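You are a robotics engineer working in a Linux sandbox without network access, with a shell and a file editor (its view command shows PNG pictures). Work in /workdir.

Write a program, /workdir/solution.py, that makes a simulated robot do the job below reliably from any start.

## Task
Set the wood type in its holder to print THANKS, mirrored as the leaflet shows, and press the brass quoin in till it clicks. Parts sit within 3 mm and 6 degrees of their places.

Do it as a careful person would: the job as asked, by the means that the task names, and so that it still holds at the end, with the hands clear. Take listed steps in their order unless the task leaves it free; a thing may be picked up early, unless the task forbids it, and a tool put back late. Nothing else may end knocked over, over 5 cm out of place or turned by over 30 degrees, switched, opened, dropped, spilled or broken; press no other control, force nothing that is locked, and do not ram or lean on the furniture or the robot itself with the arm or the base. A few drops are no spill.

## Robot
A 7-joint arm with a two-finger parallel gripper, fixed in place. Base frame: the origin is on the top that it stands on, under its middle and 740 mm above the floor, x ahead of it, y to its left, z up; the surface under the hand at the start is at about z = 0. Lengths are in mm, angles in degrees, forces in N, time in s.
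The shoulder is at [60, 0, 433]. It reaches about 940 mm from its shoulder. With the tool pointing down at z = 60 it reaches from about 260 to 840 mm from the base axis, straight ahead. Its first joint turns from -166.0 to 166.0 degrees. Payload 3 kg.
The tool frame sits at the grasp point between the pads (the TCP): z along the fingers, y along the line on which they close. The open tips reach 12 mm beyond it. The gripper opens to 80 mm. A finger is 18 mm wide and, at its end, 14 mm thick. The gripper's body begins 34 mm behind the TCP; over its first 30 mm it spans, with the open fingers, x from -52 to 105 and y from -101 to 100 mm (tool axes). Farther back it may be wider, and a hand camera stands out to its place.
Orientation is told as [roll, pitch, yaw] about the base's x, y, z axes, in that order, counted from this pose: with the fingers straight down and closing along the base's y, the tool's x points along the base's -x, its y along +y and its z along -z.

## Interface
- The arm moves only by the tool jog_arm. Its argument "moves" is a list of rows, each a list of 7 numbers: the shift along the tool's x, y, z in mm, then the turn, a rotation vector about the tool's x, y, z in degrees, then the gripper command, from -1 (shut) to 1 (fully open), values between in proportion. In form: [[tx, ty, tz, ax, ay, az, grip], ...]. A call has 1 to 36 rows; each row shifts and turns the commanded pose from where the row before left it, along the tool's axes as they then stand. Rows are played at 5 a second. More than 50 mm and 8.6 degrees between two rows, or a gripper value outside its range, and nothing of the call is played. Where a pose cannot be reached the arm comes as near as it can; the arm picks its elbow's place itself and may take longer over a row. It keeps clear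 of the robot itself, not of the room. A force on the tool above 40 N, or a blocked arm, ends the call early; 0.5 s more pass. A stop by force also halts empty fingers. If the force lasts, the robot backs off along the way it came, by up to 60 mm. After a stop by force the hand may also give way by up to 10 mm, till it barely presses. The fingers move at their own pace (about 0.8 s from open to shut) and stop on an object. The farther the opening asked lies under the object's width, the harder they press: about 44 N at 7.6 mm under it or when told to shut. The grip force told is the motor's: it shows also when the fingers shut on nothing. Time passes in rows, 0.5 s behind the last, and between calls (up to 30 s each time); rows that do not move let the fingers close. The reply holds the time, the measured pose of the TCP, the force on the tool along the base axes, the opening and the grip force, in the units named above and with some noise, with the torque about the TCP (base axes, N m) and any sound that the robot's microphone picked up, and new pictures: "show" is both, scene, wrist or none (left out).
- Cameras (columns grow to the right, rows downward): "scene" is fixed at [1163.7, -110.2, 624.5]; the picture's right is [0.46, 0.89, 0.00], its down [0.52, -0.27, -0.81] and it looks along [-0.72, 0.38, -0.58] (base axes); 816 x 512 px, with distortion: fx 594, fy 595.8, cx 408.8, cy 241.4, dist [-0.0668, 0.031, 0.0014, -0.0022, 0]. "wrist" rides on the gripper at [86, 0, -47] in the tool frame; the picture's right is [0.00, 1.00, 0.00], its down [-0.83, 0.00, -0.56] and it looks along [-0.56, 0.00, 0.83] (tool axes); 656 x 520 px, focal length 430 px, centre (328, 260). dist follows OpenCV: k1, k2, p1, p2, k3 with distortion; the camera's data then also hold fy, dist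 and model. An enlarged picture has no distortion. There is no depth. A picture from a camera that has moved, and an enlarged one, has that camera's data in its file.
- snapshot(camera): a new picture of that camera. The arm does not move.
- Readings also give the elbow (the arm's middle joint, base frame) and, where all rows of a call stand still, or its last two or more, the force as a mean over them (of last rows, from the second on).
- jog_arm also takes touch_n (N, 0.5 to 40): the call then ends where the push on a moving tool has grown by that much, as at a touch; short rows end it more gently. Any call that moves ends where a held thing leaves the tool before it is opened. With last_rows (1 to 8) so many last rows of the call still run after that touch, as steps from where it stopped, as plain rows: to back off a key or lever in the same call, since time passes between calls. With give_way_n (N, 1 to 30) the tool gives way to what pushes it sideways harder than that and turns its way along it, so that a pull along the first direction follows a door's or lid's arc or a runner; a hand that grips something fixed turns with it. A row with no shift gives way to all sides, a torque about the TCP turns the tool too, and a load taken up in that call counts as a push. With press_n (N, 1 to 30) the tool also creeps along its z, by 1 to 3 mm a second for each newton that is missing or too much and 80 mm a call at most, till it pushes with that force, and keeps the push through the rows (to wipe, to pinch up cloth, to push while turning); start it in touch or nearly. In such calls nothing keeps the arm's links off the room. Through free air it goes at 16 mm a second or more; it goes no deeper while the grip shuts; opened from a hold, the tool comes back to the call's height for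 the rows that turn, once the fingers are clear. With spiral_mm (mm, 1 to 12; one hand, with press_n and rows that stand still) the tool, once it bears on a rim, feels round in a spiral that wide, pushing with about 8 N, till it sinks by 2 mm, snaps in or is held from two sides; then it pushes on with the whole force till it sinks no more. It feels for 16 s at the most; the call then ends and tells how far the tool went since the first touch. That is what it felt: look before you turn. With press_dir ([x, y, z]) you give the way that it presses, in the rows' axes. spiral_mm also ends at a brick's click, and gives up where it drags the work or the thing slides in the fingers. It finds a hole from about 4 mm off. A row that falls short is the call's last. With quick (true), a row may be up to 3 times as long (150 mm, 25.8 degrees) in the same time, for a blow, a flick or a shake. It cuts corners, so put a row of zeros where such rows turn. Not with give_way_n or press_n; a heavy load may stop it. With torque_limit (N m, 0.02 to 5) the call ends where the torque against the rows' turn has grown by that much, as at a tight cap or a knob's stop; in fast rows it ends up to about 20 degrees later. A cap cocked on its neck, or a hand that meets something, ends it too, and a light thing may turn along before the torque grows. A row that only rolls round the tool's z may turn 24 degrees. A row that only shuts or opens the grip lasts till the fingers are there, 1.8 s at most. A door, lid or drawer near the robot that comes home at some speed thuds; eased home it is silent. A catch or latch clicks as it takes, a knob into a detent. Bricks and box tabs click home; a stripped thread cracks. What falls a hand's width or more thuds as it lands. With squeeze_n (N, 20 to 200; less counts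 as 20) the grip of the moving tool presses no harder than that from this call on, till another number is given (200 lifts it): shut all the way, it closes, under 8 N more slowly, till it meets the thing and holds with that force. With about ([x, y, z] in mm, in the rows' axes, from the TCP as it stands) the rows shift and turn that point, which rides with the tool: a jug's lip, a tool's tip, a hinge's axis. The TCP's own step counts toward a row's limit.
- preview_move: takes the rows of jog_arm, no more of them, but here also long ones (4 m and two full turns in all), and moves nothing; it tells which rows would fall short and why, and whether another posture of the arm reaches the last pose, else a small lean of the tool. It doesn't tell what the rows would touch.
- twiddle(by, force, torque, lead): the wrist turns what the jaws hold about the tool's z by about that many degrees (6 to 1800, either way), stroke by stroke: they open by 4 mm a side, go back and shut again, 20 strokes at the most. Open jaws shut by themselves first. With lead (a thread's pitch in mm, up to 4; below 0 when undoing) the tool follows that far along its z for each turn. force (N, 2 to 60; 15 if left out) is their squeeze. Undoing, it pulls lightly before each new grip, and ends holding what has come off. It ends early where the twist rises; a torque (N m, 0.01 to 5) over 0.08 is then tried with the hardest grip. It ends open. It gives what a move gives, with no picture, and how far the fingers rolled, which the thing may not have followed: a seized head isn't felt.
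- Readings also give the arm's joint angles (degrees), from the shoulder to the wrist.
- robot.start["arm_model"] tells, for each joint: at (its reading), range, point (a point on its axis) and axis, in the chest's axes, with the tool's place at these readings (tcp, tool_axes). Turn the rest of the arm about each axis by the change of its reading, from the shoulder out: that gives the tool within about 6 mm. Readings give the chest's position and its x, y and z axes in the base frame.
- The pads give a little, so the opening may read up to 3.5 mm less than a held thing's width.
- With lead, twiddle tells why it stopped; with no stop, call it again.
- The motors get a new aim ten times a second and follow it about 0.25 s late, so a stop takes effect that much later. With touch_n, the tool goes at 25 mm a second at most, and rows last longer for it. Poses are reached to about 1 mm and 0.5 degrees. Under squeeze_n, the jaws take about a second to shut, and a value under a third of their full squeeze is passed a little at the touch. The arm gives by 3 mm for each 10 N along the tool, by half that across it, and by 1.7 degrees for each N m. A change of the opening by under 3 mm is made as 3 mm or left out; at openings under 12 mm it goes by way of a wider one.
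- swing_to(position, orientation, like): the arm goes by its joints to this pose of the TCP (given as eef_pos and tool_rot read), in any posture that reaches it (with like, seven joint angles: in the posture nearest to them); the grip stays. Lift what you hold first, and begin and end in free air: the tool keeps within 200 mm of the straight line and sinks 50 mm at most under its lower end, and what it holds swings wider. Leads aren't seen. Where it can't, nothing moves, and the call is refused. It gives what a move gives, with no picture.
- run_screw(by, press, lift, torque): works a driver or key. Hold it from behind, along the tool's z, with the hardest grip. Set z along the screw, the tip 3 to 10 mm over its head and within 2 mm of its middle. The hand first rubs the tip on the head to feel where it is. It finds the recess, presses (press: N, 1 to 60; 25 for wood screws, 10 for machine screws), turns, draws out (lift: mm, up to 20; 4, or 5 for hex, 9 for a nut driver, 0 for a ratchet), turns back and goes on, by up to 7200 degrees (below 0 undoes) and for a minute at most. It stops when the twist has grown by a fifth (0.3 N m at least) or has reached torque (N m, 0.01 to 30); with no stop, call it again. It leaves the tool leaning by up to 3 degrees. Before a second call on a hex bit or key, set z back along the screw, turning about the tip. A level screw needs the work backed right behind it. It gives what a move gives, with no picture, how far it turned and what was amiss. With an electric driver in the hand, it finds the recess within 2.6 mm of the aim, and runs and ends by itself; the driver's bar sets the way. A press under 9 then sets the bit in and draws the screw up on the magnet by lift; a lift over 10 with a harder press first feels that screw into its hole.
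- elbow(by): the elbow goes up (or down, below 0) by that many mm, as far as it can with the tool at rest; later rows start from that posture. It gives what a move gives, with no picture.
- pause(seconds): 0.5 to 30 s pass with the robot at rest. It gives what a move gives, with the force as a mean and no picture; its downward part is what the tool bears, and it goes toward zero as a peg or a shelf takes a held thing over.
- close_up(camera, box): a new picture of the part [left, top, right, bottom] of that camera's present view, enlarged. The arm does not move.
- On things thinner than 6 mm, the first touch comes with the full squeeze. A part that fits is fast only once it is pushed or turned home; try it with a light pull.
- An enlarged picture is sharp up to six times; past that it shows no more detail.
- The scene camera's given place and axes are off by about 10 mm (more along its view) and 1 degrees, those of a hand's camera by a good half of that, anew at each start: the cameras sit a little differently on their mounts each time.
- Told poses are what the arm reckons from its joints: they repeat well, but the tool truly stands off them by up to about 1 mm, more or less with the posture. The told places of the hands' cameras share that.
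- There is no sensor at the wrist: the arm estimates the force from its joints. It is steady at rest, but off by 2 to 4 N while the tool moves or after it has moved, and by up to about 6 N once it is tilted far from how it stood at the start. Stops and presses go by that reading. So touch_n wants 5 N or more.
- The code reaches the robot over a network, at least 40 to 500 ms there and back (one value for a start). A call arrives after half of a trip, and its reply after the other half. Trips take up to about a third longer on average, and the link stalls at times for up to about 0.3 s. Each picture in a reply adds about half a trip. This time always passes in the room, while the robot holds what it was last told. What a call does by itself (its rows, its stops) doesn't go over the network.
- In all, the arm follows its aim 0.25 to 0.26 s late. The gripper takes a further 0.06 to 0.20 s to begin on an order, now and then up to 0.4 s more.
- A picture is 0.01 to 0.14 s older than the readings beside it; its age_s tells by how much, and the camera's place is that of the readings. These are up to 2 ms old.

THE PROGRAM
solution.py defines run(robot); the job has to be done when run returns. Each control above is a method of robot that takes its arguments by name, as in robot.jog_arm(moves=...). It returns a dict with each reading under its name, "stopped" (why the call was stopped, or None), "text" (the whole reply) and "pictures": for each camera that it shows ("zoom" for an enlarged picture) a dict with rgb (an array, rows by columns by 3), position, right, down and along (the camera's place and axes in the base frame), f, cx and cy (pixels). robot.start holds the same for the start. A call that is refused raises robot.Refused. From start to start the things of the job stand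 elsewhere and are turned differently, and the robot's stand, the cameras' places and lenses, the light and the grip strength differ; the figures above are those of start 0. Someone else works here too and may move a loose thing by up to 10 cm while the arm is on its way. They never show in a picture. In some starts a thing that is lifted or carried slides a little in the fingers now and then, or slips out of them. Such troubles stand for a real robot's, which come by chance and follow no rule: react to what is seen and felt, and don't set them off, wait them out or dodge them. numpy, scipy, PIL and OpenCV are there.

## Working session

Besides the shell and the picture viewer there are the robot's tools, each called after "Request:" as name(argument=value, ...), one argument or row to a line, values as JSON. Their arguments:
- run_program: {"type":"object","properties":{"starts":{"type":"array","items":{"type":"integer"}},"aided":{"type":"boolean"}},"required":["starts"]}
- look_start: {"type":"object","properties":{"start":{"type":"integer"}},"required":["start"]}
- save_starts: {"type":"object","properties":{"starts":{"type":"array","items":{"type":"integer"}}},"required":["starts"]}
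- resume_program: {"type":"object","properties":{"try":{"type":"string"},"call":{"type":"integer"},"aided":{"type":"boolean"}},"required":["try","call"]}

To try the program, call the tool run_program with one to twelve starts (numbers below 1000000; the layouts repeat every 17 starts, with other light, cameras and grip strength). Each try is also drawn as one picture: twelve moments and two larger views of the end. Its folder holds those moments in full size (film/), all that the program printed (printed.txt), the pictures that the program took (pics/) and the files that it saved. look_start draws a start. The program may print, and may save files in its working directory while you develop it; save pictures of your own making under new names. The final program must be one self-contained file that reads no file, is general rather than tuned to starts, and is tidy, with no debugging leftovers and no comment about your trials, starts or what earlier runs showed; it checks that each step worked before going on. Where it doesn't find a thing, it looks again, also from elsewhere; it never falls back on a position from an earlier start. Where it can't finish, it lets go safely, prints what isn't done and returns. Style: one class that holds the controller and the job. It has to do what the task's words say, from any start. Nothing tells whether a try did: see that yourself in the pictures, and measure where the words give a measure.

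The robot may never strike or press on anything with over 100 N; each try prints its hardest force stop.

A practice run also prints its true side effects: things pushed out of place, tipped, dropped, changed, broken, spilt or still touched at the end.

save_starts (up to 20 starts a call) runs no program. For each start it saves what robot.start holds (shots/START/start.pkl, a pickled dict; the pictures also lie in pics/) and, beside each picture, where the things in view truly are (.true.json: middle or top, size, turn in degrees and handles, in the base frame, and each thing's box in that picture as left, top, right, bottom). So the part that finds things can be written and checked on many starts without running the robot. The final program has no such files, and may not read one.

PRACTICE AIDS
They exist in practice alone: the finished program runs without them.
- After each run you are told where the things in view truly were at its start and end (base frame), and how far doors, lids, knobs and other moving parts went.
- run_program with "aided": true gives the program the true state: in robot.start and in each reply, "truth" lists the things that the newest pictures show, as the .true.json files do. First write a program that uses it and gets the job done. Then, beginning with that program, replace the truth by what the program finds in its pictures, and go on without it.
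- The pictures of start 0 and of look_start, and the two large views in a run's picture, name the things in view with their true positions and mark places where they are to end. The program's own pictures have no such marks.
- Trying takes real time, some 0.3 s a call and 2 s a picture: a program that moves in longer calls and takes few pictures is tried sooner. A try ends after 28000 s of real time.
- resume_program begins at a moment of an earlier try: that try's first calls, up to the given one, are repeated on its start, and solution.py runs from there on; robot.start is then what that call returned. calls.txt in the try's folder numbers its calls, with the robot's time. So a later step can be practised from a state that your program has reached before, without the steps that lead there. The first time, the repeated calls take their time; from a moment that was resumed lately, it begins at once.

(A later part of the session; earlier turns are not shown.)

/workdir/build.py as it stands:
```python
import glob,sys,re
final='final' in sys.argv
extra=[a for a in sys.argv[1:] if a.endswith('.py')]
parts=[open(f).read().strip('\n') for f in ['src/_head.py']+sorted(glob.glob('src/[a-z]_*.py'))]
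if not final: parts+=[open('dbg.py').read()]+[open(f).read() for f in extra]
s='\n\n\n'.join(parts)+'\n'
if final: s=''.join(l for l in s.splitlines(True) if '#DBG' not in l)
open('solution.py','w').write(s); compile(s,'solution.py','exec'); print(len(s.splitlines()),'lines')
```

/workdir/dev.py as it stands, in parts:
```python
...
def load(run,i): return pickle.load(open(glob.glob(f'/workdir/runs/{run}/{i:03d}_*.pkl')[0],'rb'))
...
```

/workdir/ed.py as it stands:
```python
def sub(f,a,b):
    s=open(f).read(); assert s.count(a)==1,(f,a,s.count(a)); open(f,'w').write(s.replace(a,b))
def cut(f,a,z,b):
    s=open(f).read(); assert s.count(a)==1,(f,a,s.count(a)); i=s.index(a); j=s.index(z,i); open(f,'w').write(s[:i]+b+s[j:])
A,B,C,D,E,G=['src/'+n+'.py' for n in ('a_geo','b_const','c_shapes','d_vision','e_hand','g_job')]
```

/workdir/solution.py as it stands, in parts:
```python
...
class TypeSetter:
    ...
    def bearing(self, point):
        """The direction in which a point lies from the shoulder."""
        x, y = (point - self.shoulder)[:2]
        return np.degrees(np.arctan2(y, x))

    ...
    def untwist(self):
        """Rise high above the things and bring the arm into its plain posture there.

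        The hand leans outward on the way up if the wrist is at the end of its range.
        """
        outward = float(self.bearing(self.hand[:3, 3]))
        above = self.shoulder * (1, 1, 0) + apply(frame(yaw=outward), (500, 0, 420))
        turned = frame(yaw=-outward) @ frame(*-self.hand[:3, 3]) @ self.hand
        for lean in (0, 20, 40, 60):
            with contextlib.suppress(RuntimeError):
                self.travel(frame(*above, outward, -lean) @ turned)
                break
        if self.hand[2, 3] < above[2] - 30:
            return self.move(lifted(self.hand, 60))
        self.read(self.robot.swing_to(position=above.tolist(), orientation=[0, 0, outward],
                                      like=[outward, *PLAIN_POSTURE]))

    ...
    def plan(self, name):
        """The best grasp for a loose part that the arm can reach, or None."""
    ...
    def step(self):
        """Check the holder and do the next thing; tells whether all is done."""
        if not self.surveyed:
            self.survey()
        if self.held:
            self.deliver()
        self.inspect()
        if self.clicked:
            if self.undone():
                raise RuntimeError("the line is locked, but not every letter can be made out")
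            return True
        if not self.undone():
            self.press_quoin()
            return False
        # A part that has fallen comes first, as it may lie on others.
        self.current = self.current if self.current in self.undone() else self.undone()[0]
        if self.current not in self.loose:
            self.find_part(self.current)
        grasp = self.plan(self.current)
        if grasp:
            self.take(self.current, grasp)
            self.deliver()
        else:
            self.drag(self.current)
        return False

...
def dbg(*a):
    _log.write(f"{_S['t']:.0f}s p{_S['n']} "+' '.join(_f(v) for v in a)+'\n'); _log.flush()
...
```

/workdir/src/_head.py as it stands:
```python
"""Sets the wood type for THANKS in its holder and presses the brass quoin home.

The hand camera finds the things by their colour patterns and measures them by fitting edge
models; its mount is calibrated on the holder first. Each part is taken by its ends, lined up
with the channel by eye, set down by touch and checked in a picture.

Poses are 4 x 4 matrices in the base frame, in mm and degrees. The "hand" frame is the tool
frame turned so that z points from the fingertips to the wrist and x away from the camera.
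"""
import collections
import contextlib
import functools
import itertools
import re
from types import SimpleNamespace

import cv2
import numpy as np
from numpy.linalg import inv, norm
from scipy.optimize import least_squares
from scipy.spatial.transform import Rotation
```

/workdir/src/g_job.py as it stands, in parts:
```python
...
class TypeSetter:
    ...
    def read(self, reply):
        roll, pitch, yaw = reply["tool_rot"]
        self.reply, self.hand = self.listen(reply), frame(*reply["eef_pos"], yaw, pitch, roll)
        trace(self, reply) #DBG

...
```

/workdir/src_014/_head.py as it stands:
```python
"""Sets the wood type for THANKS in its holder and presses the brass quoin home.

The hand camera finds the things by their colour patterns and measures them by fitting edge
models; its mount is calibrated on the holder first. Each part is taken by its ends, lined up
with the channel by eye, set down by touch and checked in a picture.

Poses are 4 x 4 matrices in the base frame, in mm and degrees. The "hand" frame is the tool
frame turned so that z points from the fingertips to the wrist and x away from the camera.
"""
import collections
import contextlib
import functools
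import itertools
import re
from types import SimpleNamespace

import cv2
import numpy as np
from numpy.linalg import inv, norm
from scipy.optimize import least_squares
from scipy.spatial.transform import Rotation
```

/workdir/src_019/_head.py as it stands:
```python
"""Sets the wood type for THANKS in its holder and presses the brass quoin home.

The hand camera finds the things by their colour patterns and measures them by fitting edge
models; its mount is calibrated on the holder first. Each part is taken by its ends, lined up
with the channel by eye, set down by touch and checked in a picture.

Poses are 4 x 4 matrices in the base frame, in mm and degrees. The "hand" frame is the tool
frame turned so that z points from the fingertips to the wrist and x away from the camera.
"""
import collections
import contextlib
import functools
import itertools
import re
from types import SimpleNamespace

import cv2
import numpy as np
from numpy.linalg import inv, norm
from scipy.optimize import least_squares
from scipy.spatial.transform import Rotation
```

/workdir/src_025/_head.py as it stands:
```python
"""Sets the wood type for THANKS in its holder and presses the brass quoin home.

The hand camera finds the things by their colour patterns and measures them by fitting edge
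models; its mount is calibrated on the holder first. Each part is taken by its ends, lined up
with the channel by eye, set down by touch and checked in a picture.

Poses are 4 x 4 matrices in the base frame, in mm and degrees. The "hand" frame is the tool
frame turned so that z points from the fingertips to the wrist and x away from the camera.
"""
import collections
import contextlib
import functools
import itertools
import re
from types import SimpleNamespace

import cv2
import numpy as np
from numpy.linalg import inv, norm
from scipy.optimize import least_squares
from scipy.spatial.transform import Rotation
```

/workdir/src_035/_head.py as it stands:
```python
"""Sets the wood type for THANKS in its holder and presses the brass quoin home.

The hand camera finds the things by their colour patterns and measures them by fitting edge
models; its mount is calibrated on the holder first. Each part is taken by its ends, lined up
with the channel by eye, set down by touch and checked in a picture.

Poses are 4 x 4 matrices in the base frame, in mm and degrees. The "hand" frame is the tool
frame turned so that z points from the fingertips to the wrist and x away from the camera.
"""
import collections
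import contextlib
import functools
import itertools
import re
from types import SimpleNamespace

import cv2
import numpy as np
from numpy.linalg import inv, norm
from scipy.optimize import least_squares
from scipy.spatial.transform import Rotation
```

```bash
cd /workdir && grep -c "preview:" runs/02[578]*/log.txt runs/03[15]*/log.txt | awk -F: '$2>6' | tr '\n' ' '; echo; grep -H " drag " runs/02[578]*/log.txt runs/03[15]*/log.txt | cut -c1-170; echo; grep -H "set down" runs/03[15]*/log.txt | cut -c1-150; grep -h "SETBACK" runs/02[578]*/log.txt runs/03[15]*/log.txt | sed 's/.*SETBACK //; s/the [A-Z] /the X /' | sort | uniq -c | sort -rn
```

```text
runs/025_start309/log.txt:13 runs/025_start312/log.txt:117 runs/028_start418/log.txt:9 runs/028_start419/log.txt:7 runs/028_start422/log.txt:12 runs/035_start5113/log.txt:182 

runs/031_start5105/log.txt:90s p13 set down T [571.2 418.9 22.9 -30.0 1.0 0.0] 0.00
runs/031_start5105/log.txt:217s p25 set down N [678.8 235.1 25.7 150.0 31.0 0.0] 0.00
runs/031_start5105/log.txt:280s p31 set down K [375.2 255.1 22.7 30.0 1.0 0.0] 0.00
runs/031_start5108/log.txt:131s p16 set down H [655.5 150.2 22.9 90.0 1.0 0.0] 0.00
runs/031_start5108/log.txt:271s p29 set down K [379.5 262.2 22.7 90.0 1.0 0.0] 0.00
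runs/035_start5112/log.txt:158s p16 set down A [296.6 -174.7 22.8 -60.0 1.0 0.0] 0.00
runs/035_start5114/log.txt:251s p19 set down N [667.6 297.3 25.7 180.0 31.0 0.0] 0.00
     73 the X is not in the fingers any more
     43 the quoin is not in the fingers any more
     18 the X has not gone into the channel
     14 there is no clear place to look from
      9 the X is not where it was
      3 the holder is not where it was
      2 the quoin is not where it was
      2 the arm falls short of the A
      2 the X does not sit right in the fingers
      1 there is no room for the fingers at the K
      1 the quoin is nowhere to be seen
      1 the quoin is not in its place
      1 the fingers met something beside the H
```

```bash
cd /workdir && grep -v "^      \." runs/025_start312/log.txt | grep -v "row \|holder\|  part\|tray" | awk '/preview/{n++; if(n<3)print; next} {if(n>2)print "   ("n" previews)"; n=0; print}' | cut -c1-190 | sed -n 8,60p
```

```text
74s p9 plan T 0 0.00 2 [0.0 0.0 22.5 0.0 0.0] pick [335.7 256.5 28.5 26.7] put [538.6 196.6 34.5 -69.2]
79s p10   hover fit 0.99 162 [0.0 0.1 0.3 -0.1 0.1 0.1] <335.7 256.6 6.2 y26.8> 0.09
82s p10   at pick [0.4 -0.0 0.4 -0.2 -0.1 -0.2]
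90s p11   held fit 0.74 0.74 103 [-0.5 0.1 0.1 0.0 0.2 -0.0] [-0.5 0.1 0.1 0.0 0.1 -0.0]
94s p11   off [-3.7 0.6 13.1 -0.2 -0.1 -0.3]
95s p11   off [-2.9 -0.2 12.9 -0.2 -0.1 0.2]
97s p11   depth 0 [-4.3 0.1 0.6 0.2 0.2 0.2]
99s p11   slid [0.5 0.0 0.9 0.2 0.3 0.2]
107s p12 plan H 0 0.00 2 [0.0 0.0 22.5 -180.0 0.0] pick [684.2 200.6 27.7 11.2] put [529.4 221.1 34.4 -69.2]
114s p13   hover fit 0.98 182 [-0.4 -0.2 0.8 -0.0 -0.2 0.1] <684.5 200.9 6.0 y-168.7> 0.21
117s p13   at pick [0.3 0.1 0.7 0.2 0.1 0.1]
125s p14   held fit 0.75 0.75 103 [0.6 -0.1 -0.5 -0.0 0.0 -0.0] [0.6 -0.1 -0.4 -0.0 0.1 -0.0]
128s p14   off [-3.4 -0.5 13.3 0.0 0.0 -0.4]
131s p14   depth 0 [-3.0 0.3 0.8 -0.2 -0.3 0.1]
133s p14   slid [1.2 0.4 1.1 0.3 0.2 0.2]
141s p15 plan A 0 0.00 2 [0.0 0.0 22.5 -180.0 0.0] pick [306.3 336.4 28.4 195.4] put [519.1 247.9 34.6 110.8]
153s p16   hover fit 0.96 179 [-0.2 -0.0 0.9 0.1 -0.0 0.1] <306.1 336.3 6.8 y15.6> 0.06
157s p16   at pick [0.6 -0.7 0.3 -0.4 -0.1 0.1]
162s p16 STRESS drop A early [373.7 323.7 80.5 187.2 34.5 3.3]
164s p16 SETBACK the A is not in the fingers any more
173s p18   lump 0.99 lying [385.8 393.9 17.0] 0.61
173s p18   lump 0.43 lying [321.3 188.4 17.0] 0.33
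173s p18   lump 0.41 lying [442.8 285.9 17.0] 0.20
173s p18   lump 0.41 lying [226.8 368.4 17.0] 0.25
196s p20     option 73.95 0.67 <383.3 392.7 12.8 y-68.4> [0.0 -0.0 -1.0] 0.18
196s p20     option 73.67 0.67 <383.3 392.7 12.8 y111.6> [-0.0 0.0 -1.0] 0.15
196s p20     option 12.00 0.43 <383.3 392.7 12.8 y-68.4> [0.0 0.0 1.0] 0.18
196s p20     option 10.88 0.43 <383.3 392.7 12.8 y111.6> [-0.0 -0.0 1.0] 0.16
196s p20     option -20.01 0.33 <384.2 388.4 9.1 y118.5> [-1.0 -0.0 -0.0] 0.64
196s p20 plan A 3 120.30 1 [0.0 9.2 25.5 118.0 36.0] pick [374.7 389.3 25.3 229.6] put [374.7 389.3 25.3 229.6]
218s p21   hover fit 0.67 135 [-0.3 0.3 -0.1 -0.2 -0.1 0.0] <382.9 392.9 22.9 y-68.5> 179.93
222s p21   at pick [0.3 -0.0 -0.0 0.0 -0.0 -0.0]
225s p21 set down A [394.9 157.2 42.6 210.0 -20.0 0.0] 0.00
245s p23   lump 0.98 lying [379.5 152.1 17.0] 0.76
245s p23   lump 0.43 on end [405.0 161.1 17.0] 0.23
245s p23   lump 0.43 lying [384.0 306.6 17.0] 0.18
245s p23   lump 0.42 lying [451.5 269.1 17.0] 0.23
264s p25     option 77.90 0.72 <381.4 150.5 13.0 y120.2> [0.0 0.0 -1.0] 0.17
264s p25     option 77.84 0.72 <381.4 150.5 13.0 y-59.8> [-0.0 -0.0 -1.0] 0.15
264s p25     option 13.41 0.43 <381.4 150.5 13.0 y-59.9> [-0.0 0.0 1.0] 0.17
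264s p25     option 13.16 0.43 <381.4 150.5 13.0 y120.2> [0.0 -0.0 1.0] 0.15
264s p25     option -18.03 0.33 <383.7 158.7 13.0 y30.3> [0.0 0.0 -1.0] 0.34
264s p25 plan A 0 36.80 1 [0.0 9.2 24.4 270.0 -15.0] pick [389.4 155.1 24.4 210.2] put [389.4 155.1 24.4 210.2]
281s p26   hover fit 0.78 106 [0.2 -0.0 -0.0 0.1 -0.2 0.0] <381.4 150.6 23.0 y120.2> 179.91
284s p26   at pick [-0.3 -0.4 0.8 -0.3 0.3 0.0]
288s p26 set down A [420.2 166.3 37.0 180.0 61.0 0.0] 1.00
308s p28   lump 0.96 on end [422.6 166.4 17.0] 0.64
308s p28   lump 0.46 lying [386.6 295.4 17.0] 0.38
308s p28   lump 0.44 lying [434.6 310.4 17.0] 0.26
308s p28   lump 0.41 lying [451.1 265.4 17.0] 0.18
330s p30     option 119.11 0.82 <425.3 165.2 21.2 y91.5> [0.0 1.0 0.0] 0.10
330s p30     option 64.88 0.63 <425.3 165.2 21.2 y-88.4> [-0.0 -1.0 0.0] 0.21
330s p30     option 62.80 0.64 <425.3 165.2 21.3 y-88.5> [0.0 1.0 -0.0] 0.21
```

```bash
cd /workdir && python3 - <<'E'
import re,glob,numpy as np
tot=0
for f in sorted(glob.glob('runs/02[578]*/log.txt')+glob.glob('runs/03[15]*/log.txt')):
    L=open(f).read().splitlines(); qs=[]; out=[]
    for l in L:
        m=re.match(r'\s+\. ([\d.]+) \[([^\]]*)\].* q\[([^\]]*)\]',l)
        if m: qs.append((float(m.group(1)),[int(v) for v in m.group(3).split(',')]))
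        if re.match(r'\d+s p\d+   holder \d',l) and len(qs)>3:
            tot+=1
            a,b=qs[-3],qs[-1]
            if a[1][5]<0 or b[1][5]<0: out.append((a[0],a[1][4:6],b[1][4:6]))
    if out: print(f,out)
print(tot)
E
```

```text
runs/025_start307/log.txt [(128.2, [5, -6], [18, 49])]
runs/025_start312/log.txt [(164.1, [-43, -27], [-41, -32]), (740.9, [-123, -18], [-160, 11])]
runs/025_start321/log.txt [(471.3, [-5, 17], [12, -28]), (671.0, [-28, 21], [-16, -32])]
runs/027_start408/log.txt [(191.7, [-63, -1], [-122, 9]), (315.5, [-28, -22], [-33, 12])]
runs/027_start409/log.txt [(526.0, [-36, -27], [-35, -30])]
runs/027_start413/log.txt [(887.0, [-107, -4], [-49, 72])]
runs/027_start416/log.txt [(215.8, [4, -33], [2, 68]), (267.9, [3, -32], [4, 68]), (316.2, [-5, -32], [-4, 67]), (369.3, [5, -33], [3, 67]), (692.9, [-30, -9], [-31, 5]), (791.8, [-17, 0], [-7, -17])]
runs/027_start421/log.txt [(112.1, [-6, -1], [-10, 75])]
runs/028_start415/log.txt [(75.4, [-45, -17], [-18, -30]), (459.9, [-38, 14], [-24, -28])]
runs/028_start417/log.txt [(498.9, [24, -7], [10, 84]), (722.7, [-14, 21], [-38, -15])]
runs/028_start418/log.txt [(144.6, [-36, -7], [-29, 75]), (205.6, [-12, -7], [-17, 71])]
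runs/028_start419/log.txt [(411.8, [-10, -27], [36, -26])]
runs/028_start420/log.txt [(224.5, [70, -3], [46, 31])]
runs/028_start422/log.txt [(1035.3, [-148, -33], [-144, -24]), (1093.7, [-130, -33], [-132, 1]), (1111.4, [-131, -33], [-131, 0])]
runs/028_start424/log.txt [(89.1, [-100, -5], [-84, 19])]
runs/035_start5114/log.txt [(136.7, [-13, 22], [-16, -20]), (227.6, [-2, 29], [-9, -20]), (265.1, [-21, -6], [-9, -27]), (319.9, [1, 15], [7, -20]), (369.2, [32, 12], [41, -23])]
648
```

```bash
cd /workdir && python3 - <<'E'
from ed import *
sub(G,'''        grasp = self.plan(self.current)
        if grasp:
''','''        grasp = self.plan(self.current)
        if not grasp:
            self.untwist()
            grasp = self.plan(self.current)
        if grasp:
''')
sub(G,'''        outward = float(self.bearing(self.hand[:3, 3]))
        above =''','''        dbg("untwist") #DBG
        outward = float(self.bearing(self.hand[:3, 3]))
        above =''')
E
python3 build.py final && awk 'length>100' solution.py | wc -l && python3 -m pyflakes solution.py 2>&1 | head; grep -n "dbg\|DBG\|pickle\|open(" solution.py | head; cp solution.py final_043.py
```

```text
1459 lines
0
python3.13: No module named pyflakes
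```

Request:
run_program(
  starts=[6813,6800,6801,6802,6803,6804,6805,6806,6807],
)

```text
start 6813: the program ran to its end; ended at 380 s after 245 calls; force stops 0; side effects: none; picture: runs/043_start6813/film.png
truly, at the start (base frame, mm): iron type holder middle [547.0, -204.0, 11.0], turned -176.0 degrees; letter t block middle [281.0, -103.0, 18.0], turned -48.0 degrees; letter h block middle [668.0, -351.0, 18.0], turned -57.0 degrees; letter a block middle [349.0, -53.0, 18.0], turned -59.0 degrees; letter n block middle [307.0, 7.0, 18.0], turned -49.0 degrees; letter k block middle [746.0, -312.0, 18.0], turned -64.0 degrees; letter s block middle [717.0, -434.0, 18.0], turned -62.0 degrees; brass quoin middle [718.0, -377.0, 17.0], turned -59.0 degrees; letter e block middle [238.0, -43.0, 18.0], turned -56.0 degrees; wood type tray middle [294.0, -50.0, 8.0], turned -53.0 degrees
truly, at the end (base frame, mm): iron type holder middle [547.0, -204.0, 11.0], turned -176.0 degrees; letter t block middle [470.0, -209.0, 24.0], turned -176.0 degrees; letter h block middle [496.0, -207.0, 24.0], turned 4.0 degrees; letter a block middle [524.0, -205.0, 24.0], turned -176.0 degrees; letter n block middle [553.0, -204.0, 24.0], turned 4.0 degrees; letter k block middle [581.0, -202.0, 24.0], turned -176.0 degrees; letter s block middle [606.0, -200.0, 24.0], turned -176.0 degrees; brass quoin middle [628.0, -199.0, 23.0], turned 4.0 degrees; wood type leaflet middle [733.0, -6.0, 133.0], turned -46.0 degrees; quoin tray middle [729.0, -371.0, 8.0], turned -59.0 degrees; letter y block middle [789.0, -382.0, 18.0], turned -56.0 degrees; wood type tray middle [294.0, -50.0, 8.0], turned -53.0 degrees; letter e block middle [238.0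, -43.0, 18.0], turned -56.0 degrees
Setback: the N is not in the fingers any more.
THANKS is set and the quoin has clicked.

start 6800: the program ran to its end; ended at 413 s after 263 calls; force stops 0; side effects: none; picture: runs/043_start6800/film.png
truly, at the start (base frame, mm): iron type holder middle [533.0, 275.0, 11.0], turned -90.0 degrees; letter t block middle [291.0, 242.0, 18.0], turned 36.0 degrees; letter h block middle [718.0, 191.0, 18.0], turned 10.0 degrees; letter a block middle [249.0, 316.0, 18.0], turned 25.0 degrees; letter n block middle [184.0, 280.0, 18.0], turned 35.0 degrees; letter k block middle [712.0, 279.0, 18.0], turned 3.0 degrees; letter s block middle [813.0, 204.0, 18.0], turned 5.0 degrees; brass quoin middle [762.0, 228.0, 17.0], turned 8.0 degrees; wood type tray middle [240.0, 261.0, 8.0], turned 31.0 degrees; letter e block middle [226.0, 206.0, 18.0], turned 28.0 degrees; wood type leaflet middle [496.0, 550.0, 133.0], turned 5.0 degrees
truly, at the end (base frame, mm): iron type holder middle [533.0, 275.0, 11.0], turned -90.0 degrees; letter t block middle [533.0, 198.0, 24.0], turned -90.0 degrees; letter h block middle [533.0, 224.0, 24.0], turned 90.0 degrees; letter a block middle [533.0, 253.0, 24.0], turned -90.0 degrees; letter n block middle [533.0, 282.0, 24.0], turned -90.0 degrees; letter k block middle [533.0, 309.0, 24.0], turned -90.0 degrees; letter s block middle [533.0, 335.0, 24.0], turned -90.0 degrees; brass quoin middle [534.0, 356.0, 23.0], turned 90.0 degrees; wood type leaflet middle [496.0, 550.0, 133.0], turned 5.0 degrees; quoin tray middle [760.0, 239.0, 8.0], turned 8.0 degrees; letter y block middle [793.0, 290.0, 18.0], turned 11.0 degrees; wood type tray middle [240.0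, 261.0, 8.0], turned 31.0 degrees; letter e block middle [226.0, 206.0, 18.0], turned 28.0 degrees
Setback: the fingers met something beside the H.
THANKS is set and the quoin has clicked.

start 6801: the program ran to its end; ended at 359 s after 230 calls; force stops 0; side effects: none; picture: runs/043_start6801/film.png
truly, at the start (base frame, mm): iron type holder middle [509.0, -169.0, 11.0], turned -102.0 degrees; letter t block middle [331.0, -75.0, 18.0], turned -13.0 degrees; letter h block middle [623.0, -407.0, 18.0], turned -31.0 degrees; letter a block middle [360.0, 5.0, 18.0], turned -24.0 degrees; letter n block middle [290.0, 31.0, 18.0], turned -14.0 degrees; letter k block middle [676.0, -337.0, 18.0], turned -38.0 degrees; letter s block middle [703.0, -459.0, 18.0], turned -36.0 degrees; brass quoin middle [680.0, -408.0, 17.0], turned -33.0 degrees; wood type tray middle [312.0, -23.0, 8.0], turned -18.0 degrees; wood type leaflet middle [698.0, -15.0, 133.0], turned -40.0 degrees; letter e block middle [262.0, -49.0, 18.0], turned -21.0 degrees
truly, at the end (base frame, mm): iron type holder middle [509.0, -169.0, 11.0], turned -102.0 degrees; letter t block middle [494.0, -244.0, 24.0], turned -102.0 degrees; letter h block middle [499.0, -218.0, 24.0], turned -102.0 degrees; letter a block middle [504.0, -190.0, 24.0], turned -102.0 degrees; letter n block middle [510.0, -162.0, 24.0], turned -102.0 degrees; letter k block middle [516.0, -135.0, 24.0], turned -102.0 degrees; letter s block middle [521.0, -110.0, 24.0], turned -102.0 degrees; brass quoin middle [526.0, -89.0, 23.0], turned -102.0 degrees; wood type leaflet middle [698.0, -15.0, 133.0], turned -40.0 degrees; wood type tray middle [312.0, -23.0, 8.0], turned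 -18.0 degrees; letter e block middle [262.0, -49.0, 18.0], turned -21.0 degrees; quoin tray middle [686.0, -398.0, 8.0], turned -33.0 degrees; letter y block middle [745.0, -381.0, 18.0], turned -30.0 degrees
THANKS is set and the quoin has clicked.

start 6802: the program ran to its end; ended at 333 s after 227 calls; force stops 0; side effects: none; picture: runs/043_start6802/film.png
truly, at the start (base frame, mm): iron type holder middle [501.0, -200.0, 11.0], turned 28.0 degrees; letter t block middle [387.0, -71.0, 18.0], turned -17.0 degrees; letter h block middle [606.0, -322.0, 18.0], turned -46.0 degrees; letter a block middle [420.0, 7.0, 18.0], turned -28.0 degrees; letter n block middle [352.0, 38.0, 18.0], turned -18.0 degrees; letter k block middle [674.0, -268.0, 18.0], turned -53.0 degrees; letter s block middle [670.0, -393.0, 18.0], turned -51.0 degrees; brass quoin middle [660.0, -338.0, 17.0], turned -48.0 degrees; wood type leaflet middle [651.0, 57.0, 133.0], turned -44.0 degrees; wood type tray middle [371.0, -18.0, 8.0], turned -22.0 degrees; letter e block middle [319.0, -41.0, 18.0], turned -25.0 degrees; quoin tray middle [669.0, -330.0, 8.0], turned -48.0 degrees
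truly, at the end (base frame, mm): iron type holder middle [501.0, -200.0, 11.0], turned 28.0 degrees; letter t block middle [569.0, -164.0, 24.0], turned 28.0 degrees; letter h block middle [546.0, -176.0, 24.0], turned 28.0 degrees; letter a block middle [520.0, -189.0, 24.0], turned 28.0 degrees; letter n block middle [494.0, -203.0, 24.0], turned 28.0 degrees; letter k block middle [471.0, -216.0, 24.0], turned 28.0 degrees; letter s block middle [448.0, -228.0, 24.0], turned 28.0 degrees; brass quoin middle [429.0, -237.0, 23.0], turned 27.0 degrees; quoin tray middle [669.0, -330.0, 8.0], turned -48.0 degrees; wood type leaflet middle [651.0, 57.0, 133.0], turned -44.0 degrees; wood type tray middle [371.0, -18.0, 8.0], turned -22.0 degrees; letter y block middle [730.0, -328.0, 18.0], turned -45.0 degrees; letter e block middle [319.0, -41.0, 18.0], turned -25.0 degrees
THANKS is set and the quoin has clicked.

start 6803: the program ran to its end; ended at 357 s after 229 calls; force stops 0; side effects: none; picture: runs/043_start6803/film.png
truly, at the start (base frame, mm): iron type holder middle [455.0, 310.0, 11.0], turned -79.0 degrees; letter t block middle [220.0, 182.0, 18.0], turned -5.0 degrees; letter h block middle [671.0, 240.0, 18.0], turned 25.0 degrees; letter a block middle [237.0, 265.0, 18.0], turned -16.0 degrees; letter n block middle [165.0, 281.0, 18.0], turned -6.0 degrees; letter k block middle [642.0, 322.0, 18.0], turned 18.0 degrees; letter s block middle [759.0, 278.0, 18.0], turned 20.0 degrees; brass quoin middle [703.0, 286.0, 17.0], turned 23.0 degrees; wood type leaflet middle [418.0, 545.0, 133.0], turned 0.0 degrees; wood type tray middle [194.0, 230.0, 8.0], turned -10.0 degrees; letter e block middle [148.0, 198.0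, 18.0], turned -13.0 degrees
truly, at the end (base frame, mm): iron type holder middle [455.0, 310.0, 11.0], turned -79.0 degrees; letter t block middle [469.0, 235.0, 24.0], turned -79.0 degrees; letter h block middle [464.0, 260.0, 24.0], turned 101.0 degrees; letter a block middle [459.0, 288.0, 24.0], turned -79.0 degrees; letter n block middle [454.0, 317.0, 24.0], turned 101.0 degrees; letter k block middle [448.0, 344.0, 24.0], turned -79.0 degrees; letter s block middle [443.0, 369.0, 24.0], turned 101.0 degrees; brass quoin middle [440.0, 390.0, 23.0], turned 101.0 degrees; wood type leaflet middle [418.0, 545.0, 133.0], turned 0.0 degrees; quoin tray middle [698.0, 297.0, 8.0], turned 23.0 degrees; letter y block middle [717.0, 355.0, 18.0], turned 26.0 degrees; wood type tray middle [194.0, 230.0, 8.0], turned -10.0 degrees; letter e block middle [148.0, 198.0, 18.0], turned -13.0 degrees
THANKS is set and the quoin has clicked.

start 6804: the program ran to its end; ended at 336 s after 235 calls; force stops 1, the hardest at 40 N; side effects: none; picture: runs/043_start6804/film.png
truly, at the start (base frame, mm): iron type holder middle [467.0, 336.0, 11.0], turned -173.0 degrees; letter t block middle [251.0, 275.0, 18.0], turned 26.0 degrees; letter h block middle [694.0, 234.0, 18.0], turned 8.0 degrees; letter a block middle [223.0, 355.0, 18.0], turned 15.0 degrees; letter n block middle [153.0, 331.0, 18.0], turned 25.0 degrees; letter k block middle [690.0, 322.0, 18.0], turned 1.0 degrees; letter s block middle [789.0, 245.0, 18.0], turned 3.0 degrees; brass quoin middle [738.0, 269.0, 17.0], turned 6.0 degrees; wood type tray middle [204.0, 303.0, 8.0], turned 21.0 degrees; letter e block middle [181.0, 251.0, 18.0], turned 18.0 degrees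; wood type leaflet middle [454.0, 543.0, 133.0], turned -1.0 degrees
truly, at the end (base frame, mm): iron type holder middle [467.0, 336.0, 11.0], turned -173.0 degrees; letter t block middle [390.0, 327.0, 24.0], turned -173.0 degrees; letter h block middle [416.0, 330.0, 24.0], turned 7.0 degrees; letter a block middle [445.0, 333.0, 24.0], turned -173.0 degrees; letter n block middle [473.0, 336.0, 24.0], turned 7.0 degrees; letter k block middle [500.0, 340.0, 24.0], turned -173.0 degrees; letter s block middle [526.0, 342.0, 24.0], turned 7.0 degrees; brass quoin middle [547.0, 345.0, 23.0], turned 7.0 degrees; wood type leaflet middle [454.0, 543.0, 133.0], turned -1.0 degrees; quoin tray middle [737.0, 281.0, 8.0], turned 6.0 degrees; letter y block middle [772.0, 331.0, 18.0], turned 9.0 degrees; wood type tray middle [204.0, 303.0, 8.0], turned 21.0 degrees; letter e block middle [181.0, 251.0, 18.0], turned 18.0 degrees
THANKS is set and the quoin has clicked.

start 6805: the program ran to its end; ended at 385 s after 280 calls; force stops 0; side effects: none; picture: runs/043_start6805/film.png
truly, at the start (base frame, mm): iron type holder middle [539.0, 244.0, 11.0], turned 51.0 degrees; letter t block middle [691.0, 377.0, 18.0], turned -123.0 degrees; letter h block middle [377.0, 138.0, 18.0], turned -123.0 degrees; letter a block middle [757.0, 323.0, 18.0], turned -134.0 degrees; letter n block middle [805.0, 379.0, 18.0], turned -124.0 degrees; letter k block middle [445.0, 83.0, 18.0], turned -130.0 degrees; letter s block middle [322.0, 60.0, 18.0], turned -128.0 degrees; brass quoin middle [374.0, 82.0, 17.0], turned -125.0 degrees; letter y block middle [398.0, 15.0, 18.0], turned -122.0 degrees; roller handle middle [197.0, -142.0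, 25.0], turned -135.0 degrees; quoin tray middle [384.0, 75.0, 8.0], turned -125.0 degrees; wood type leaflet middle [715.0, 19.0, 133.0], turned -136.0 degrees
truly, at the end (base frame, mm): iron type holder middle [539.0, 244.0, 11.0], turned 51.0 degrees; letter t block middle [587.0, 304.0, 24.0], turned 51.0 degrees; letter h block middle [571.0, 284.0, 24.0], turned -129.0 degrees; letter a block middle [553.0, 262.0, 24.0], turned 51.0 degrees; letter n block middle [535.0, 239.0, 24.0], turned -129.0 degrees; letter k block middle [517.0, 218.0, 24.0], turned 51.0 degrees; letter s block middle [501.0, 198.0, 24.0], turned -129.0 degrees; brass quoin middle [488.0, 181.0, 23.0], turned -129.0 degrees; wood type tray middle [746.0, 377.0, 8.0], turned -128.0 degrees; letter e block middle [739.0, 433.0, 18.0], turned -131.0 degrees; wood type leaflet middle [715.0, 19.0, 133.0], turned -136.0 degrees; quoin tray middle [384.0, 75.0, 8.0], turned -125.0 degrees
THANKS is set and the quoin has clicked.

start 6806: the program ran to its end; ended at 325 s after 228 calls; force stops 0; side effects: none; picture: runs/043_start6806/film.png
truly, at the start (base frame, mm): iron type holder middle [512.0, 268.0, 11.0], turned -69.0 degrees; letter t block middle [336.0, 257.0, 18.0], turned 27.0 degrees; letter h block middle [685.0, 201.0, 18.0], turned 11.0 degrees; letter a block middle [307.0, 336.0, 18.0], turned 16.0 degrees; letter n block middle [237.0, 312.0, 18.0], turned 26.0 degrees; letter k block middle [677.0, 288.0, 18.0], turned 4.0 degrees; letter s block middle [779.0, 216.0, 18.0], turned 6.0 degrees; brass quoin middle [727.0, 238.0, 17.0], turned 9.0 degrees
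truly, at the end (base frame, mm): iron type holder middle [512.0, 268.0, 11.0], turned -69.0 degrees; letter t block middle [539.0, 196.0, 24.0], turned -69.0 degrees; letter h block middle [530.0, 221.0, 24.0], turned -69.0 degrees; letter a block middle [520.0, 247.0, 24.0], turned -69.0 degrees; letter n block middle [509.0, 274.0, 24.0], turned 111.0 degrees; letter k block middle [500.0, 300.0, 24.0], turned -69.0 degrees; letter s block middle [491.0, 324.0, 24.0], turned -69.0 degrees; brass quoin middle [483.0, 344.0, 23.0], turned -69.0 degrees; quoin tray middle [725.0, 250.0, 8.0], turned 9.0 degrees; letter y block middle [757.0, 302.0, 18.0], turned 12.0 degrees; wood type tray middle [289.0, 284.0, 8.0], turned 22.0 degrees; letter e block middle [266.0, 232.0, 18.0], turned 19.0 degrees; wood type leaflet middle [479.0, 540.0, 133.0], turned 1.0 degrees
THANKS is set and the quoin has clicked.

start 6807: the program ran to its end; ended at 369 s after 228 calls; force stops 1, the hardest at 40 N; side effects: none; picture: runs/043_start6807/film.png
truly, at the start (base frame, mm): iron type holder middle [597.0, -159.0, 11.0], turned -150.0 degrees; letter t block middle [338.0, -75.0, 18.0], turned -32.0 degrees; letter h block middle [668.0, -368.0, 18.0], turned -43.0 degrees; letter a block middle [391.0, -8.0, 18.0], turned -43.0 degrees; letter n block middle [333.0, 39.0, 18.0], turned -33.0 degrees; letter k block middle [734.0, -311.0, 18.0], turned -50.0 degrees; letter s block middle [736.0, -436.0, 18.0], turned -48.0 degrees; brass quoin middle [723.0, -381.0, 17.0], turned -45.0 degrees; wood type tray middle [337.0, -20.0, 8.0], turned -37.0 degrees; wood type leaflet middle [742.0, 49.0, 133.0], turned -43.0 degrees; letter e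 block middle [281.0, -28.0, 18.0], turned -40.0 degrees
truly, at the end (base frame, mm): iron type holder middle [597.0, -159.0, 11.0], turned -150.0 degrees; letter t block middle [531.0, -198.0, 24.0], turned -150.0 degrees; letter h block middle [553.0, -185.0, 24.0], turned 30.0 degrees; letter a block middle [578.0, -170.0, 24.0], turned -150.0 degrees; letter n block middle [603.0, -156.0, 24.0], turned 30.0 degrees; letter k block middle [627.0, -142.0, 24.0], turned -150.0 degrees; letter s block middle [649.0, -130.0, 24.0], turned -150.0 degrees; brass quoin middle [668.0, -119.0, 23.0], turned 30.0 degrees; wood type leaflet middle [742.0, 49.0, 133.0], turned -43.0 degrees; quoin tray middle [732.0, -373.0, 8.0], turned -45.0 degrees; letter y block middle [793.0, -369.0, 18.0], turned -42.0 degrees; wood type tray middle [337.0, -20.0, 8.0], turned -37.0 degrees; letter e block middle [281.0, -28.0, 18.0], turned -40.0 degrees
THANKS is set and the quoin has clicked.
```

View /workdir/runs/043_start6800/film.png

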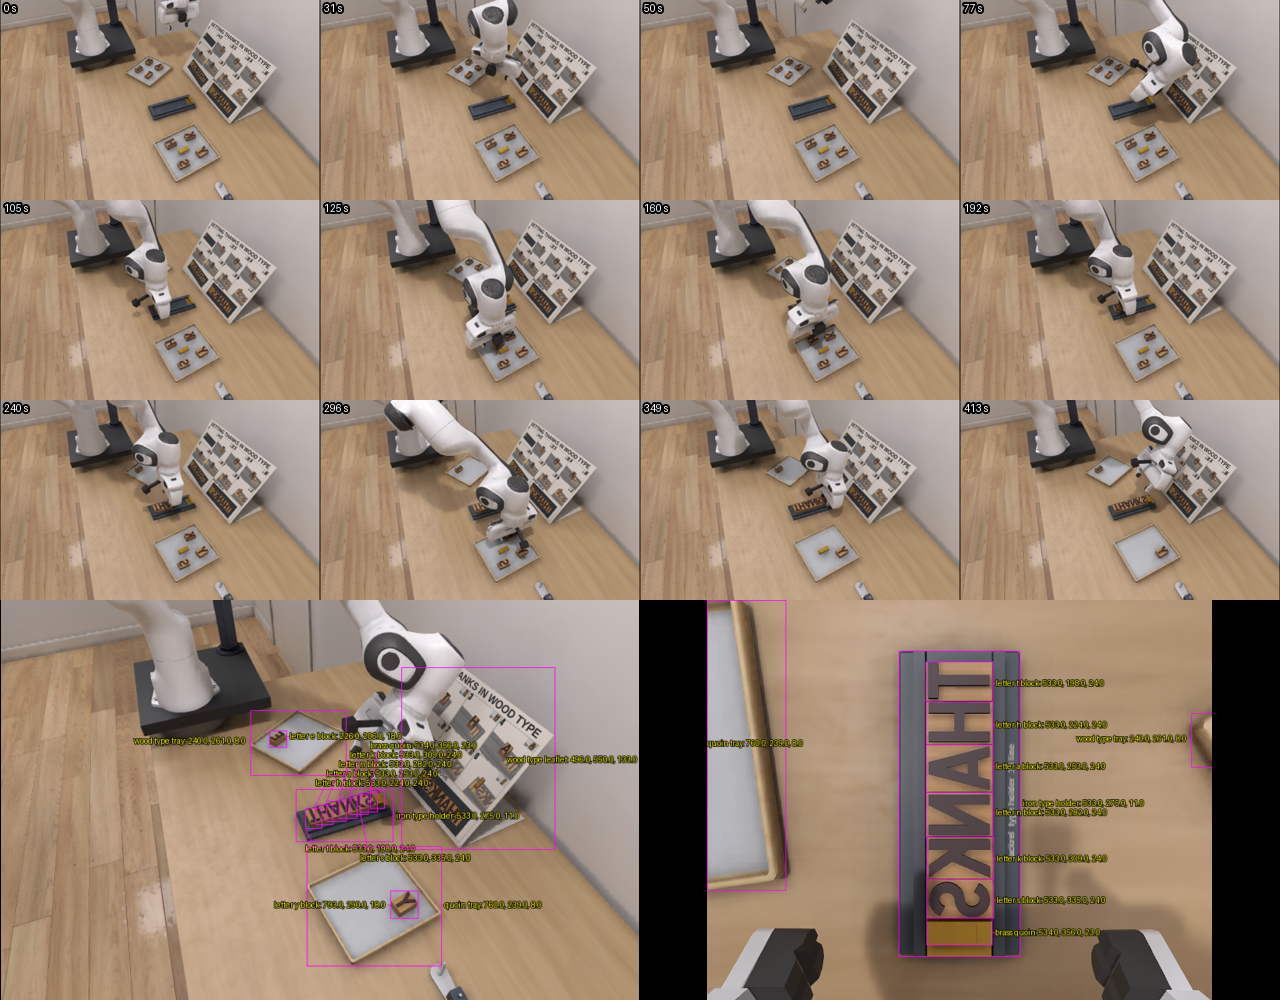

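```bash
cd /workdir && ls runs/043_start6800/pics | grep png | tr '\n' ' '; echo; sed -n 58,90p runs/043_start6800/calls.txt | tr '\n' ';'
```

```text
000_scene.png 000_wrist.png 002_scene.png 007_wrist.png 012_wrist.png 017_wrist.png 022_wrist.png 027_wrist.png 032_wrist.png 037_wrist.png 042_wrist.png 047_wrist.png 054_wrist.png 065_wrist.png 078_wrist.png 084_wrist.png 093_wrist.png 097_wrist.png 115_wrist.png 119_wrist.png 125_wrist.png 135_wrist.png 149_wrist.png 154_wrist.png 164_wrist.png 177_wrist.png 183_wrist.png 193_wrist.png 206_wrist.png 211_wrist.png 221_wrist.png 233_wrist.png 238_wrist.png 248_wrist.png 261_wrist.png 267_wrist.png 276_wrist.png 287_wrist.png 292_wrist.png 301_wrist.png 
58 110.9 s jog_arm;59 112.3 s jog_arm;60 112.6 s preview_move;61 114.8 s jog_arm;62 116.1 s pause;63 116.4 s snapshot;64 117.8 s preview_move;65 118.2 s preview_move;66 122.3 s jog_arm;67 123.6 s pause;68 123.9 s snapshot;69 125.5 s jog_arm;70 126.9 s jog_arm;71 128.5 s jog_arm;72 128.8 s preview_move;73 130.8 s jog_arm;74 132.2 s pause;75 132.4 s snapshot;76 134.0 s preview_move;77 135.9 s jog_arm;78 137.2 s pause;79 137.5 s snapshot;80 141.7 s preview_move;81 144.0 s jog_arm;82 145.6 s swing_to;83 147.8 s preview_move;84 148.1 s preview_move;85 150.9 s jog_arm;86 152.1 s jog_arm;87 153.5 s jog_arm;88 155.8 s jog_arm;89 158.4 s jog_arm;90 159.9 s jog_arm;
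```

```bash
cd /workdir && cat > res.py <<'E'

def run(robot):
    print(robot.start['text'][:700])
    r=robot.pause(seconds=1); print(r['eef_pos'], r['wrist_force'])
    robot.snapshot(camera='wrist')
E
python3 build.py res.py
```

```text
1526 lines
```

Request:
resume_program(
  try="043_start6800",
  call=70,
)

```text
start 6800: the program ran to its end; ended at 129 s after 2 calls; force stops 0; side effects: wt h is still touched; picture: runs/044_start6800/film.png
truly, at the start (base frame, mm): iron type holder middle [533.0, 275.0, 11.0], turned -90.0 degrees; letter t block middle [291.0, 242.0, 18.0], turned 36.0 degrees; letter h block middle [718.0, 191.0, 18.0], turned 10.0 degrees; letter a block middle [249.0, 316.0, 18.0], turned 25.0 degrees; letter n block middle [184.0, 280.0, 18.0], turned 35.0 degrees; letter k block middle [712.0, 279.0, 18.0], turned 3.0 degrees; letter s block middle [813.0, 204.0, 18.0], turned 5.0 degrees; brass quoin middle [762.0, 228.0, 17.0], turned 8.0 degrees; wood type tray middle [240.0, 261.0, 8.0], turned 31.0 degrees; letter e block middle [226.0, 206.0, 18.0], turned 28.0 degrees; wood type leaflet middle [496.0, 550.0, 133.0], turned 5.0 degrees
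truly, at the end (base frame, mm): iron type holder middle [533.0, 275.0, 11.0], turned -90.0 degrees; letter t block middle [533.0, 198.0, 24.0], turned -90.0 degrees; letter h block middle [728.0, 221.0, 18.0], turned 9.0 degrees; letter a block middle [249.0, 316.0, 18.0], turned 25.0 degrees; letter n block middle [184.0, 280.0, 18.0], turned 35.0 degrees; letter k block middle [712.0, 279.0, 18.0], turned 3.0 degrees; letter s block middle [813.0, 204.0, 18.0], turned 5.0 degrees; brass quoin middle [762.0, 228.0, 17.0], turned 8.0 degrees; quoin tray middle [760.0, 239.0, 8.0], turned 8.0 degrees; letter y block middle [794.0, 290.0, 18.0], turned 11.0 degrees; roller handle middle [1011.0, 290.0, 25.0], turned 0.0 degrees; wood type leaflet middle [496.0, 550.0, 133.0], turned 5.0 degrees
time_s: 126.9
eef_pos: [718.2, 192.1, 41.6]
tool_rot: [0.2, -0.3, 10.0]
wrist_force: [-1.3, 1.6, 1.7]
wrist_torque: [-0.2, -0.19, -0.05]
grip_width: 58.0
grip_force: 0.1
joint angles: [23.3, 60.2, -7.8, 86.3, 12.5, 34.1, -0.9]
elbow: [353.9, 113.7, 519.1]
joints allow a turn about the tool's z of: [140.0, -240.0]
chest position: [-0.1, 0.1, 433.1]
chest axes: [[1.0, 0.0, 0.0], [0.0, 1.0, 0.0], [0.0, 0.0, 1.0]]
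stopped in row 3: the force on the tool changed by as much as was asked; the commanded pose now lies on the row's line, as far along as the tool got
[718.1, 192.1, 41.6] [-1.0, 1.8, 1.7]
```

```bash
cd /workdir && python3 -c "
from PIL import Image
import json
ims=[Image.open(f'runs/043_start6800/pics/{n}_wrist.png') for n in ('078','084','093','097')]
o=Image.new('RGB',(1312,1040))
for i,im in enumerate(ims): o.paste(im,(656*(i%2),520*(i//2)))
o.save('look.png')
for n in ('078','084','093','097'): print(json.load(open(f'runs/043_start6800/pics/{n}_wrist.json')))
" | cut -c1-260
```

```text
{'position': [532.0, 276.9, 242.0], 'right': [-0.9999, 0.0121, -0.0059], 'down': [0.0122, 0.9999, -0.0022], 'along': [0.0058, -0.0022, -1.0], 'f': 429.5, 'cx': 328.0, 'cy': 260.0, 'age_s': 0.138}
{'position': [634.4, 178.2, 123.3], 'right': [-0.1634, 0.9866, -0.0022], 'down': [0.8179, 0.1367, 0.559], 'along': [0.5517, 0.0896, -0.8292], 'f': 429.5, 'cx': 328.0, 'cy': 260.0, 'age_s': 0.125}
{'position': [532.2, 276.4, 243.3], 'right': [-0.1683, 0.9858, -0.0053], 'down': [0.9858, 0.1683, 0.0031], 'along': [0.004, -0.0047, -1.0], 'f': 429.5, 'cx': 328.0, 'cy': 260.0, 'age_s': 0.127}
{'position': [651.2, 180.1, 270.7], 'right': [-0.1664, 0.9861, 0.002], 'down': [0.9574, 0.161, 0.2398], 'along': [0.2361, 0.0419, -0.9708], 'f': 429.5, 'cx': 328.0, 'cy': 260.0, 'age_s': 0.118}
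```

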